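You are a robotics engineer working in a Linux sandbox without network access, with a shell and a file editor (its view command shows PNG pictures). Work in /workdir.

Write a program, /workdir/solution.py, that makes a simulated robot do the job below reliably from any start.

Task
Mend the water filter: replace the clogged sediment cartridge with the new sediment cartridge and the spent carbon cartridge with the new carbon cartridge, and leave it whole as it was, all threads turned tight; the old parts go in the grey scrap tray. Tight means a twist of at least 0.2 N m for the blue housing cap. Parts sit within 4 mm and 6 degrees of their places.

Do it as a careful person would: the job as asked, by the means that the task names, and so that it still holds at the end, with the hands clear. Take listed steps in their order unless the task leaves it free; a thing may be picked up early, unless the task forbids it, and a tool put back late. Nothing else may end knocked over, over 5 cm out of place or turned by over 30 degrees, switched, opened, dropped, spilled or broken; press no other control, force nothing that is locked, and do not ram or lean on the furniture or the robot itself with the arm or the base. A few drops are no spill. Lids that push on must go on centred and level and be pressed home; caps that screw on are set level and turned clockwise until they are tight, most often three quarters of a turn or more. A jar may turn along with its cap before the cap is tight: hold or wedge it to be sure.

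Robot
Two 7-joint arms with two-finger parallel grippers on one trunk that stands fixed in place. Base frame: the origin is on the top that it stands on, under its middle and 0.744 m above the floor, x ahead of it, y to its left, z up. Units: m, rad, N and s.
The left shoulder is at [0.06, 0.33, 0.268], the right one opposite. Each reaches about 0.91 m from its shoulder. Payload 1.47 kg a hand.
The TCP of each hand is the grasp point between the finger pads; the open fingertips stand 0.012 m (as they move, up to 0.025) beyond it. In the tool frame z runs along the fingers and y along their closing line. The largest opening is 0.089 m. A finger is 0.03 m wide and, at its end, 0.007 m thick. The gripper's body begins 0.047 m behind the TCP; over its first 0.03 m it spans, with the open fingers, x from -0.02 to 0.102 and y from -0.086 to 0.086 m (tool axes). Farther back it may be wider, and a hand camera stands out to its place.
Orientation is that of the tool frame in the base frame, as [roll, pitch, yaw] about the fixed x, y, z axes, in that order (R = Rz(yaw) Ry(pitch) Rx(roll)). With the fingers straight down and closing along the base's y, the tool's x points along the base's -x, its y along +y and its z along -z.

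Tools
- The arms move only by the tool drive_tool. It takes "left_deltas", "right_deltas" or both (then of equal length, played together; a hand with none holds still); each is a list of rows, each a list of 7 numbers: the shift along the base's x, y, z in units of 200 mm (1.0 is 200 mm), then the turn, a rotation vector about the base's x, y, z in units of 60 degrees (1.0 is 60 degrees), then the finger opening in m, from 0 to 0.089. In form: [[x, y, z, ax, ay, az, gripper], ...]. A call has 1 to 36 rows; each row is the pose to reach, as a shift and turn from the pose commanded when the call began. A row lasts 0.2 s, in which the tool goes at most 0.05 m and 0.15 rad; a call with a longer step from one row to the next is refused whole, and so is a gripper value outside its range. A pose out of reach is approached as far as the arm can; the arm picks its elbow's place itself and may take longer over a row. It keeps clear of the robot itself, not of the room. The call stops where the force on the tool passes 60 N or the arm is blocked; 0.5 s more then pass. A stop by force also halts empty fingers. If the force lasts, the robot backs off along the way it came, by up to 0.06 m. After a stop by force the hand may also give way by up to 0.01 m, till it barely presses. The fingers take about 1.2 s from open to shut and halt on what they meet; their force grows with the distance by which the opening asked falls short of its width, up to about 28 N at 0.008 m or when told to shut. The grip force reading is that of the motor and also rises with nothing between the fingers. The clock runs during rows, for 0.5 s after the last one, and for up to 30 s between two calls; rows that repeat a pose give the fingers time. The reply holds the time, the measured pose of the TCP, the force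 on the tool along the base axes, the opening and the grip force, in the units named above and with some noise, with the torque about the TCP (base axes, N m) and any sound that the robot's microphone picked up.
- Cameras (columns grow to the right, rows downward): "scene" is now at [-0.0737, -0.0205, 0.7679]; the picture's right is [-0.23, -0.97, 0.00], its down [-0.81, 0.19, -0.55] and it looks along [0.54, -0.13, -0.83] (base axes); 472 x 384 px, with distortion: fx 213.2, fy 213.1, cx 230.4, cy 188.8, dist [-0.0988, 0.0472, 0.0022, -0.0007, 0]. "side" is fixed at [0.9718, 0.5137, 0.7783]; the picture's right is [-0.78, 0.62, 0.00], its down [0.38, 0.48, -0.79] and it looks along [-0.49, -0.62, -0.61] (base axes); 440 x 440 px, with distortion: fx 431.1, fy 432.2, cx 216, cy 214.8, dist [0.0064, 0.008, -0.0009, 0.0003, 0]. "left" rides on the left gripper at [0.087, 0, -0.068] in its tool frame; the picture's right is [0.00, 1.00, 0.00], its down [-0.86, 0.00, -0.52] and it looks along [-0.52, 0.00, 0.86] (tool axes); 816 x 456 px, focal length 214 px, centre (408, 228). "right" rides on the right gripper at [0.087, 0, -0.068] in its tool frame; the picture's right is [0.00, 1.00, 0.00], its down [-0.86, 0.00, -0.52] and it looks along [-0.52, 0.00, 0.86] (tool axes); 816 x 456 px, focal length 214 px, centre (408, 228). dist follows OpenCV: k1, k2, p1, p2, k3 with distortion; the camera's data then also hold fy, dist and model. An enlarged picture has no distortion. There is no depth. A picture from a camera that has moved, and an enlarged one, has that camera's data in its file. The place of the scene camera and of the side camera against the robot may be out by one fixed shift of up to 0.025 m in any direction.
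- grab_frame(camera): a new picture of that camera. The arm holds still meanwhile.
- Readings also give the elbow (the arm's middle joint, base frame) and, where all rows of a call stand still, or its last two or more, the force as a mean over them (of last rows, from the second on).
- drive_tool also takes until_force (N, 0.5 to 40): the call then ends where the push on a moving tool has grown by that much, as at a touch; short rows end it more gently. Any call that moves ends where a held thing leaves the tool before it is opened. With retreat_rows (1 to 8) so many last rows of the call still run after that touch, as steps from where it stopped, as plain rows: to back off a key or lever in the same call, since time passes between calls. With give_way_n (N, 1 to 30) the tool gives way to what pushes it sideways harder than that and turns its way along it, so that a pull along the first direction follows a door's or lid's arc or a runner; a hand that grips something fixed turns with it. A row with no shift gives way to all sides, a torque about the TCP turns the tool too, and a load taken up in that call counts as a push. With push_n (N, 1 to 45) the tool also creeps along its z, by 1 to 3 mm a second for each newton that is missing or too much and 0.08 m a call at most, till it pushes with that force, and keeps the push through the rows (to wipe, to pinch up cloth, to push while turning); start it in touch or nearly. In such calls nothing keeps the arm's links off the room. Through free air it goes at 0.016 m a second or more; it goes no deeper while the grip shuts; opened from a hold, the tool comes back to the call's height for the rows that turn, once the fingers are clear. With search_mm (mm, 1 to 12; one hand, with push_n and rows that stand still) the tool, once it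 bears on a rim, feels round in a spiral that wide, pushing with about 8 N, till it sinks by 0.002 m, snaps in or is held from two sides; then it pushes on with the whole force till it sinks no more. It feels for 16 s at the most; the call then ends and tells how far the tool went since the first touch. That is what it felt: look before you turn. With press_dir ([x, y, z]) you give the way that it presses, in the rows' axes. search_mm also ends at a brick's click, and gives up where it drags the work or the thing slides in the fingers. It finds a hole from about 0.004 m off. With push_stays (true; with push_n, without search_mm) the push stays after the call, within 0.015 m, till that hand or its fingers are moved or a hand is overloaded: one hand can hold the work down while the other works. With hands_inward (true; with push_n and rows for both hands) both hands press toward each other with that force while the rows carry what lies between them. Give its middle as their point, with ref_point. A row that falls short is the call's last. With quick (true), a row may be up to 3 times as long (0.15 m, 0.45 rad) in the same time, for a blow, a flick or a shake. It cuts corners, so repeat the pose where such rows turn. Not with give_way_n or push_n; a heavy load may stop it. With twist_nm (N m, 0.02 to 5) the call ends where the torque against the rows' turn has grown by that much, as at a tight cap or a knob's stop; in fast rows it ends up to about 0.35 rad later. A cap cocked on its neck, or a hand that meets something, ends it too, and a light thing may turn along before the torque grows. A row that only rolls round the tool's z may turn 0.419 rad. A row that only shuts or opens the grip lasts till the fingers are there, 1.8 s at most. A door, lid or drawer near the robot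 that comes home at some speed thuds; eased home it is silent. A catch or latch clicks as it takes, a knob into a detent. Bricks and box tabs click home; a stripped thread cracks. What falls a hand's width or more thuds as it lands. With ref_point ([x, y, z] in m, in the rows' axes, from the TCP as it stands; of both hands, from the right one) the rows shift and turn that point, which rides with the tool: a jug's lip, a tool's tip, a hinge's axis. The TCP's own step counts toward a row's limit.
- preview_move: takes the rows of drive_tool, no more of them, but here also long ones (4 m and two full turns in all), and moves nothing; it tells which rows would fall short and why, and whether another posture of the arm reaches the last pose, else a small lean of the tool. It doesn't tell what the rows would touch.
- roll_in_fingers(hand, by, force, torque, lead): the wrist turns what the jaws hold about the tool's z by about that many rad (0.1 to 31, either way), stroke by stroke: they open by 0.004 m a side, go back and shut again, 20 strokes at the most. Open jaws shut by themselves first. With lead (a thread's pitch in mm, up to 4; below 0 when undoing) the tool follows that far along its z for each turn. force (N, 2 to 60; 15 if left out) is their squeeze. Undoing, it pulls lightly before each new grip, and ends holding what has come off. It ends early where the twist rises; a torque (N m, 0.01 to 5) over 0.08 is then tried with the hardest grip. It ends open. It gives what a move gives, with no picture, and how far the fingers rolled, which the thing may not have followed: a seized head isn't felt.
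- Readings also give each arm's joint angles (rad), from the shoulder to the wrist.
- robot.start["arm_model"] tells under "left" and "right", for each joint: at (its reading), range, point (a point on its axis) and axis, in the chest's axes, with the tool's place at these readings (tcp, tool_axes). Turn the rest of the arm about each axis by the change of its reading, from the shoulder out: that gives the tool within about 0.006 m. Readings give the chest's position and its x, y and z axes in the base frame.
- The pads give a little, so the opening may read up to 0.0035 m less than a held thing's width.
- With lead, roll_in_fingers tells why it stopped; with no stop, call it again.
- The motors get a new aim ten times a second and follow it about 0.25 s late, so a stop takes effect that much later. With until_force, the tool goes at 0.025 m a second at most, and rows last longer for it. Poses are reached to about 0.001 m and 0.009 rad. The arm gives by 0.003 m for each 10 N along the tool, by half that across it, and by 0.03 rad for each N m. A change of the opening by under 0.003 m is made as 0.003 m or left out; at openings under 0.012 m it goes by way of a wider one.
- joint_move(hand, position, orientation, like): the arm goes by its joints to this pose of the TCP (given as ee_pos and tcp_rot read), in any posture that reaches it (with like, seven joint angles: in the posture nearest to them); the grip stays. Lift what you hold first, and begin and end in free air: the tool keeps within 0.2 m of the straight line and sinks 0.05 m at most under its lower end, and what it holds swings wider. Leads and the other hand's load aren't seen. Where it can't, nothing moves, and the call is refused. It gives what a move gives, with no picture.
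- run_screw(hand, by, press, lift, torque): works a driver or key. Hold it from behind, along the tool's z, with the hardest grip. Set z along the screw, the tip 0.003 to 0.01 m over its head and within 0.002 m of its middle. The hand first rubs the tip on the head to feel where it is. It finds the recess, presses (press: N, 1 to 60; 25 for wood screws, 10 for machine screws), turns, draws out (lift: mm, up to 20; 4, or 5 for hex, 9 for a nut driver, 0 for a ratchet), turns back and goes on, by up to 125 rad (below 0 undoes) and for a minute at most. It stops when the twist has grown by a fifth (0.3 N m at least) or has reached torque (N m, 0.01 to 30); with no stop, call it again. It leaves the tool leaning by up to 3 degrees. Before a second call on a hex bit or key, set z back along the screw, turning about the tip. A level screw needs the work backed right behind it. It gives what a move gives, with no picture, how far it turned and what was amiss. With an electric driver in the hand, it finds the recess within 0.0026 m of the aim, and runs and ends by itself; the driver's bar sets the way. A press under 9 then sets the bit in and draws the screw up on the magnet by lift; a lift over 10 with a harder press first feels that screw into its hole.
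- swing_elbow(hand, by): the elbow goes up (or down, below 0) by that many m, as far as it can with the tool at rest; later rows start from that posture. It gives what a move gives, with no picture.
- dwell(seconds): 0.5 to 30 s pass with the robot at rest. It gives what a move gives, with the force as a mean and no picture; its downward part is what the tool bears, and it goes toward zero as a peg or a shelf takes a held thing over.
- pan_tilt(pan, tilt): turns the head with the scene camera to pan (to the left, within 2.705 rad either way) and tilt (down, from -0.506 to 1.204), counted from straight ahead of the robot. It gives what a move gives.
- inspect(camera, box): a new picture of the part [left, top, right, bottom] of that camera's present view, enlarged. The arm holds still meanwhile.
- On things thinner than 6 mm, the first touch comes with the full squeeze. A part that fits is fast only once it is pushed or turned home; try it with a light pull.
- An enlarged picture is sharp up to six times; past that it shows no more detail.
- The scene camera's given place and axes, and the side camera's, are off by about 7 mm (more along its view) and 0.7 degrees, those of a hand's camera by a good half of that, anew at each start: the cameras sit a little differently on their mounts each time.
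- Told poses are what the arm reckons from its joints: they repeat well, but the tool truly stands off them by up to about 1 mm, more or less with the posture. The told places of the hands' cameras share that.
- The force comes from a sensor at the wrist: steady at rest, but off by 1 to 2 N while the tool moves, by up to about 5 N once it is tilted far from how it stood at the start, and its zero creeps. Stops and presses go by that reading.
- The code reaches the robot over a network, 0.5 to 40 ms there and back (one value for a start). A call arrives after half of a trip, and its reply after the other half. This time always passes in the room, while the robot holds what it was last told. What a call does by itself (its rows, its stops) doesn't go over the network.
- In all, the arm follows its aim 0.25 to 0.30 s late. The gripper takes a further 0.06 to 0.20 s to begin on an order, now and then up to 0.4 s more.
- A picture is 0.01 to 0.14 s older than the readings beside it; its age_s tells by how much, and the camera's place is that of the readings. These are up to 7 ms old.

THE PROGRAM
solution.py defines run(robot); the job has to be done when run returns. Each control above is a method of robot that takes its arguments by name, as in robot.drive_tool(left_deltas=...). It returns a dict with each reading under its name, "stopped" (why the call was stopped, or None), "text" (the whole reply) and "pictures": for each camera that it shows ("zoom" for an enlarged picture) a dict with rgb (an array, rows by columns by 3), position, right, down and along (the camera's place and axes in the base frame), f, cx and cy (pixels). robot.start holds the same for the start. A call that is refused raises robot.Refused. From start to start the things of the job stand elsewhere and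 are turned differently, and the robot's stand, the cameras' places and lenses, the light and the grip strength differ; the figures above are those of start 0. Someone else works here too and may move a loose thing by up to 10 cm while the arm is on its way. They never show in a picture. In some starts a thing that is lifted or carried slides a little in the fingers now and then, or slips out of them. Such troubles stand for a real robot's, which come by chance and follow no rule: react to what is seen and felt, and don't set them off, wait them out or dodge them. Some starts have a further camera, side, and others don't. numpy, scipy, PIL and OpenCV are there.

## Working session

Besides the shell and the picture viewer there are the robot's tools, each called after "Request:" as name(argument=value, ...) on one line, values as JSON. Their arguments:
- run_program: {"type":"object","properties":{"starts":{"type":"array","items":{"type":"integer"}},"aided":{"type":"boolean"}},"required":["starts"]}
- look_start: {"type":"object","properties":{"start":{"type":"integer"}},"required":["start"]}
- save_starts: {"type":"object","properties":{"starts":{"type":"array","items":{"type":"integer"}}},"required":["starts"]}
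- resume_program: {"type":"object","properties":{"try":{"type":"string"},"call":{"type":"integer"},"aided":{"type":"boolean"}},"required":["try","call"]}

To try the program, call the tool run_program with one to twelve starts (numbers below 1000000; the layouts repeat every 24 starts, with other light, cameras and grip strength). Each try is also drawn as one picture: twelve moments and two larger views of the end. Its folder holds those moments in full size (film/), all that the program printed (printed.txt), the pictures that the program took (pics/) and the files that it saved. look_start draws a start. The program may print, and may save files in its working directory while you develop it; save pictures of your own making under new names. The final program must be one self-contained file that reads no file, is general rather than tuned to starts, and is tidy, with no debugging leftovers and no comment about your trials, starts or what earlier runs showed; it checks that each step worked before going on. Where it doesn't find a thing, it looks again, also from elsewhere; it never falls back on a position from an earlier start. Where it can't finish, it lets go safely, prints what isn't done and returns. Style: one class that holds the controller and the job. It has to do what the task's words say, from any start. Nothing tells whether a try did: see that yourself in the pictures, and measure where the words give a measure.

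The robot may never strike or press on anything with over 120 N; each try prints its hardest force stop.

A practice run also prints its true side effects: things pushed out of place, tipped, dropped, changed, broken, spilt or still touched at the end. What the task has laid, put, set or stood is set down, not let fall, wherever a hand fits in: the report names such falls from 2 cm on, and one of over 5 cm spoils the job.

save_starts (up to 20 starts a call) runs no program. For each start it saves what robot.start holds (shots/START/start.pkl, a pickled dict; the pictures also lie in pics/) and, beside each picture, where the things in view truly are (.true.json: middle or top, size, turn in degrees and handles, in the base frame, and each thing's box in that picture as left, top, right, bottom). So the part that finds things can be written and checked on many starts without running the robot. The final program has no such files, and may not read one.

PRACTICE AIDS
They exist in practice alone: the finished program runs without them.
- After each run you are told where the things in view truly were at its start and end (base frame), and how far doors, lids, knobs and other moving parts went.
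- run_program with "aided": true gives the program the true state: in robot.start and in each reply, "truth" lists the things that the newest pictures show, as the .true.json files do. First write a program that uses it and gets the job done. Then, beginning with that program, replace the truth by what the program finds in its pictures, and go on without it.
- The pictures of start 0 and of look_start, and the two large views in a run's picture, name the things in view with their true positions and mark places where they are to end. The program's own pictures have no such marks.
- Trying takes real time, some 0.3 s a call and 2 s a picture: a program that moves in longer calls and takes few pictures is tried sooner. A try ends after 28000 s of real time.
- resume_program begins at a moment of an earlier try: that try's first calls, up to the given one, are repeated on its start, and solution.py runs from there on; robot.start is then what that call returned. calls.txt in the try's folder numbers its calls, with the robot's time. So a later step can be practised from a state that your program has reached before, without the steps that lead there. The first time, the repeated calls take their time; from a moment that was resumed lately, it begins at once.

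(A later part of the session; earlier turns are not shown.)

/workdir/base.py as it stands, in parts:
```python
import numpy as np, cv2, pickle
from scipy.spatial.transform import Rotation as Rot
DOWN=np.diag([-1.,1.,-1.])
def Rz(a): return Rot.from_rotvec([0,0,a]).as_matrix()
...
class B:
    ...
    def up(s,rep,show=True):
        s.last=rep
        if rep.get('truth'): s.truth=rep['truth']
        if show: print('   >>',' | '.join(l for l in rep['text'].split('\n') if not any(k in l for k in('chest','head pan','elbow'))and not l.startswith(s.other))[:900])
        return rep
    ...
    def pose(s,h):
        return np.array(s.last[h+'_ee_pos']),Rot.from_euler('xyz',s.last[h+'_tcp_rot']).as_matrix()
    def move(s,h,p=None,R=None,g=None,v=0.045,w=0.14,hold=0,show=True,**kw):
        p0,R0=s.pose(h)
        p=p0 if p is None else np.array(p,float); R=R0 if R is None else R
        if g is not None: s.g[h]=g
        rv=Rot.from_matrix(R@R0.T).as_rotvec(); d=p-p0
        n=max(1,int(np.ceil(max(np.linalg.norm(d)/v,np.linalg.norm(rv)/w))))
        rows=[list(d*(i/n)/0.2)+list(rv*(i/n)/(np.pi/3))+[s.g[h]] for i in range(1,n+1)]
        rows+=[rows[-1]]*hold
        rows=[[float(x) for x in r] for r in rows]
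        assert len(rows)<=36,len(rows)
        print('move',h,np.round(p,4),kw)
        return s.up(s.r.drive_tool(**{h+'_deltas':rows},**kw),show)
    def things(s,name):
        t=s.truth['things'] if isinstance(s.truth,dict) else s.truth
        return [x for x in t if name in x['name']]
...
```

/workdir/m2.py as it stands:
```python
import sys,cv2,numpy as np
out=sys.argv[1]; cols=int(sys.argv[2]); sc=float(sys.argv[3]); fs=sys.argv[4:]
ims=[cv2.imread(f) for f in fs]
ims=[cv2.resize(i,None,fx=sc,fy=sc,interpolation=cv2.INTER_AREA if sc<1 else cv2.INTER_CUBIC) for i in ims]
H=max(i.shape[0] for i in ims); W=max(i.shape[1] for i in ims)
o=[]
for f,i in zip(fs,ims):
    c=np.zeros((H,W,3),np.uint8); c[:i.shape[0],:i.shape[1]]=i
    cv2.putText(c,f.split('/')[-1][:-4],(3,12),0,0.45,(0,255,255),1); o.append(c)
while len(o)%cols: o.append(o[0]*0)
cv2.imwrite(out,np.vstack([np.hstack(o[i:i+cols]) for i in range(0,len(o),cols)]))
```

View /workdir/v/a.png

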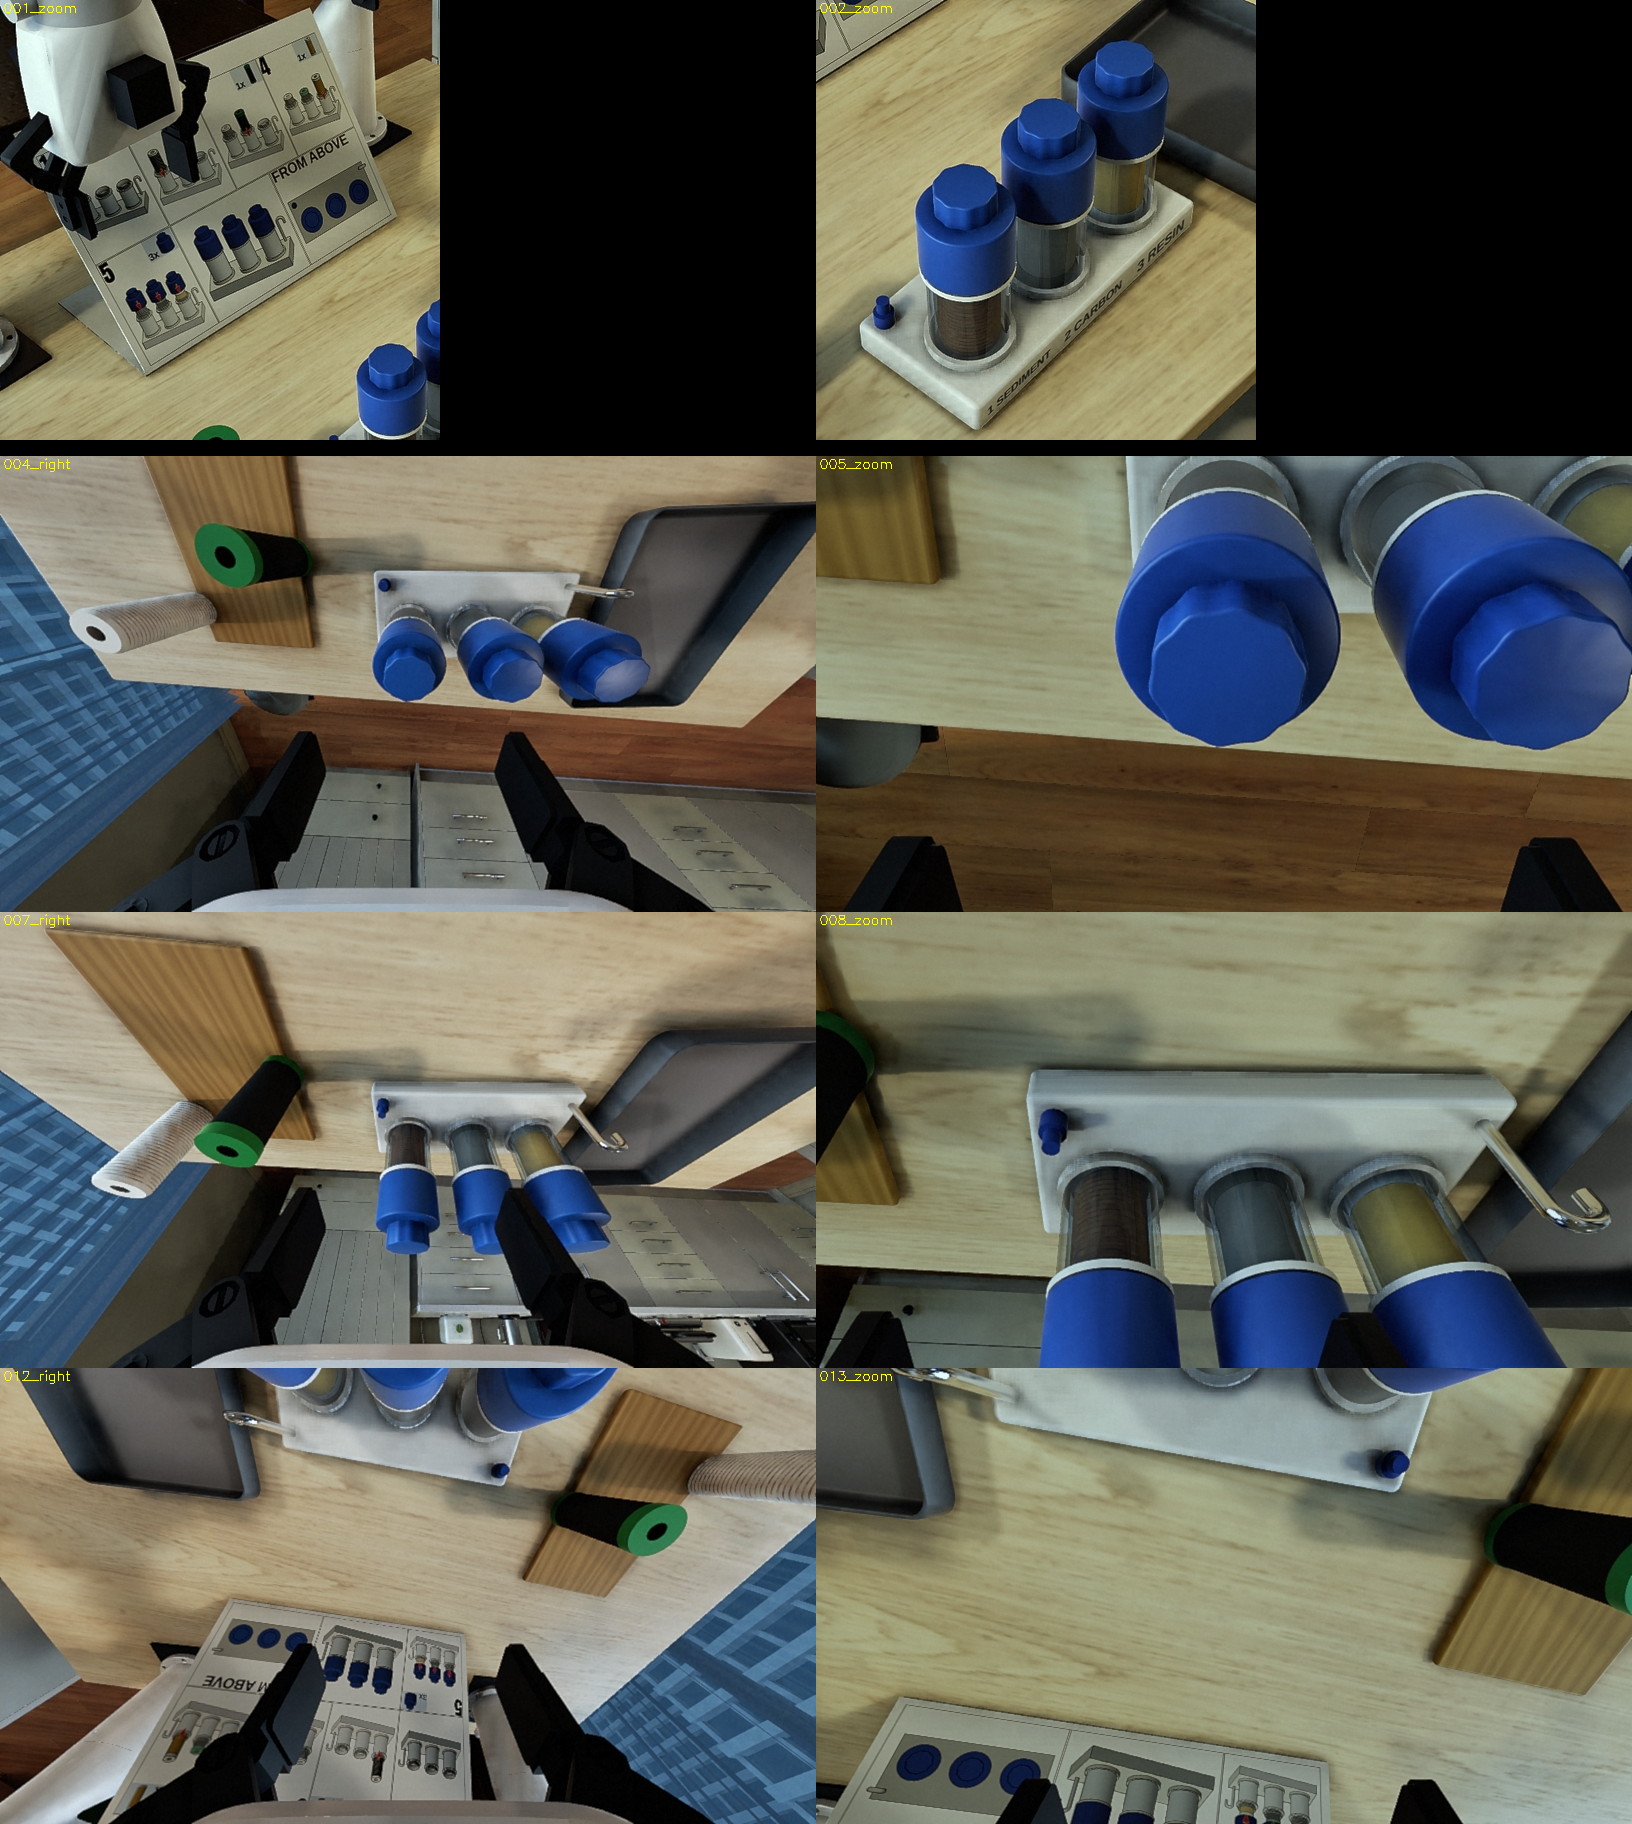

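```bash
cd /workdir; cat >> base.py <<'E'
    def brief(s,h='right',names=()):
        r=s.last
        t=''
        for n in names:
            t+=' '+';'.join(f"{x['name'][:8]} {x['centre']} y{x['yaw']} t{x['tilt']}" for x in s.things(n))
        print(f"  t{r['time_s']} p{r[h+'_ee_pos']} r{r[h+'_tcp_rot']} F{r[h+'_ft_force']} T{r[h+'_wrist_torque']} w{r[h+'_width']} g{r[h+'_grasp_force']} stop={r['stopped']}",t, [l for l in r['text'].split('\n') if 'sound' in l or 'hear' in l])
    def rows(s,h,rows,**kw):
        rows=[[float(x) for x in r] for r in rows]
        s.g[h]=rows[-1][6]
        return s.up(s.r.drive_tool(**{h+'_deltas':rows},**kw),False)
E
sed -i "s/print('move',h,np.round(p,4),kw)/pass/; s/hold=0,show=True/hold=0,show=False/" base.py
cat > exp2.py <<'E'
def run(robot):
    b=B(robot)
    caps=sorted(b.things('cap'),key=lambda c:c['centre'][1])
    c=caps[0]['centre']; top=caps[0]['foot_top_z'][1]
    b.move('right',[c[0],c[1],0.26],Rz(np.pi/2*0)@DOWN,g=0.06); b.brief()
    print(b.last["right joints allow a turn about the tool's z of"])
    b.move('right',[c[0],c[1],top+0.002],DOWN,v=0.02); b.brief()
    robot.grab_frame(camera='right')
    robot.inspect(camera='side',box=[150,170,300,330])
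    b.move('right',g=0.0,hold=3); b.brief()
    robot.grab_frame(camera='right')
    robot.inspect(camera='side',box=[150,170,300,330])
    for i in range(4):
        b.rows('right',[[0,0,0,0,0,0.2/(np.pi/3),0]]+[[0,0,0,0,0,0.2/(np.pi/3),0]]*2); b.brief(names=['three'])
        print(b.things('cap')[0])
    print(b.last['text'])
    r=b.up(robot.roll_in_fingers(hand='right',by=-10,force=25,torque=1.0,lead=-4)); print(r['text']); b.brief(names=['three','cap'])
    robot.grab_frame(camera='right')
    b.up(robot.inspect(camera='side',box=[150,170,300,330]),False); b.brief(names=['three','cap'])
E
cat base.py exp2.py > solution.py
```

```text
(no output)
```

Request:
run_program(starts=[20], aided=true)

```text
start 20: the program crashed; ended at 69 s after 14 calls; force stops 0; side effects: filter cap0 is still touched; picture: runs/004_start20/film.png
truly, at the start (base frame, m): three stage water filter middle [0.562, -0.048, 0.056], turned 89.0 degrees; new sediment cartridge middle [0.551, -0.434, 0.066], turned -84.0 degrees; new carbon cartridge middle [0.489, -0.285, 0.066], turned 155.0 degrees; resin cartridge middle [0.574, 0.031, 0.086], turned 89.0 degrees; blue housing cap middle [0.573, -0.138, 0.142], turned -117.0 degrees; blue housing cap middle [0.573, -0.054, 0.142], turned -102.0 degrees; blue housing cap middle [0.574, 0.031, 0.14], turned 89.0 degrees; clogged sediment cartridge middle [0.573, -0.138, 0.086], turned 89.0 degrees; spent carbon cartridge middle [0.573, -0.054, 0.086], turned 89.0 degrees; filter scrap top [0.573, 0.222, -0.001], turned 92.0 degrees; cartridge board middle [0.489, -0.355, 0.0], turned 86.0 degrees; water filter leaflet middle [0.167, 0.003, 0.128], turned 87.0 degrees
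truly, at the end (base frame, m): three stage water filter middle [0.562, -0.048, 0.056], turned 89.0 degrees; new sediment cartridge middle [0.551, -0.434, 0.066], turned -84.0 degrees; new carbon cartridge middle [0.489, -0.285, 0.066], turned 155.0 degrees; resin cartridge middle [0.574, 0.031, 0.086], turned 89.0 degrees; blue housing cap middle [0.572, -0.138, 0.153], turned 143.0 degrees; blue housing cap middle [0.573, -0.054, 0.142], turned -102.0 degrees; blue housing cap middle [0.574, 0.031, 0.14], turned 89.0 degrees; clogged sediment cartridge middle [0.573, -0.138, 0.086], turned 89.0 degrees; spent carbon cartridge middle [0.573, -0.054, 0.086], turned 89.0 degrees; filter scrap top [0.573, 0.222, -0.001], turned 92.0 degrees; cartridge board middle [0.489, -0.355, 0.0], turned 86.0 degrees; water filter leaflet middle [0.167, 0.003, 0.128], turned 87.0 degrees; grey scrap tray middle [0.573, 0.222, 0.013], turned 92.0 degrees
[-0.0001, -0.0001, 0.2678]
chest axes: [[1.0, 0.0, 0.0001], [0.0, 1.0, 0.0], [-0.0001, 0.0, 1.0]]
head pan, tilt: [-0.136, 0.892]
   >> time_s: 69.3 | right_ee_pos: [0.5731, -0.1381, 0.192] | right_tcp_rot: [-3.127, 0.0, 1.38] | right_ft_force: [-0.2, 0.2, -0.2] | right_wrist_torque: [-0.03, -0.04, 0.0] | right_width: 0.0416 | right_grasp_force: 28.2 | right_joint angles: [2.478, -0.761, -1.791, 1.716, -0.757, 1.323, -0.536] | fingers rolled: -10.001 | strokes: 5 | stopped: it has come off its thread and is still held
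time_s: 69.3
left_ee_pos: [0.3784, 0.1006, 0.4019]
left_tcp_rot: [3.142, 0.0, -3.14]
left_ft_force: [0.3, 0.4, 0.0]
left_wrist_torque: [-0.05, 0.04, 0.0]
left_width: 0.0888
left_grasp_force: 0.1
left_joint angles: [0.857, -0.265, -0.19, 1.81, -0.049, 1.592, -2.47]
left_elbow: [0.0499, 0.357, 0.5641]
right_ee_pos: [0.5731, -0.1381, 0.192]
right_tcp_rot: [-3.127, 0.0, 1.38]
right_ft_force: [-0.2, 0.2, -0.2]
right_wrist_torque: [-0.03, -0.04, 0.0]
right_width: 0.0416
right_grasp_force: 28.2
right_joint angles: [2.478, -0.761, -1.791, 1.716, -0.757, 1.323, -0.536]
right_elbow: [0.2572, -0.419, 0.472]
chest position: [-0.0001, -0.0001, 0.2678]
chest axes: [[1.0, 0.0, 0.0], [0.0, 1.0, 0.0], [0.0, 0.0, 1.0]]
head pan, tilt: [-0.136, 0.892]
fingers rolled: -10.001
strokes: 5
stopped: it has come off its thread and is still held
  t69.3 p[0.5731, -0.1381, 0.192] r[-3.127, 0.0, 1.38] F[-0.2, 0.2, -0.2] T[-0.03, -0.04, 0.0] w0.0416 g28.2 stop=it has come off its thread and is still held  three st [0.562, -0.048, 0.056] y89.0 t0 blue hou [0.572, -0.138, 0.153] y143.0 t0;blue hou [0.573, -0.054, 0.142] y-102.0 t0;blue hou [0.574, 0.031, 0.14] y89.0 t0 []
Traceback (most recent call last):
  File "solution.py", line 69, in run
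    b.up(robot.inspect(camera='side',box=[150,170,300,330]),False); b.brief(names=['three','cap'])
                                                                    ~~~~~~~^^^^^^^^^^^^^^^^^^^^^^^
  File "solution.py", line 46, in brief
    print(f"  t{r['time_s']} p{r[h+'_ee_pos']} r{r[h+'_tcp_rot']} F{r[h+'_ft_force']} T{r[h+'_wrist_torque']} w{r[h+'_width']} g{r[h+'_grasp_force']} stop={r['stopped']}",t, [l for l in r['text'].split('\n') if 'sound' in l or 'hear' in l])
                ~^^^^^^^^^^
KeyError: 'time_s'
```

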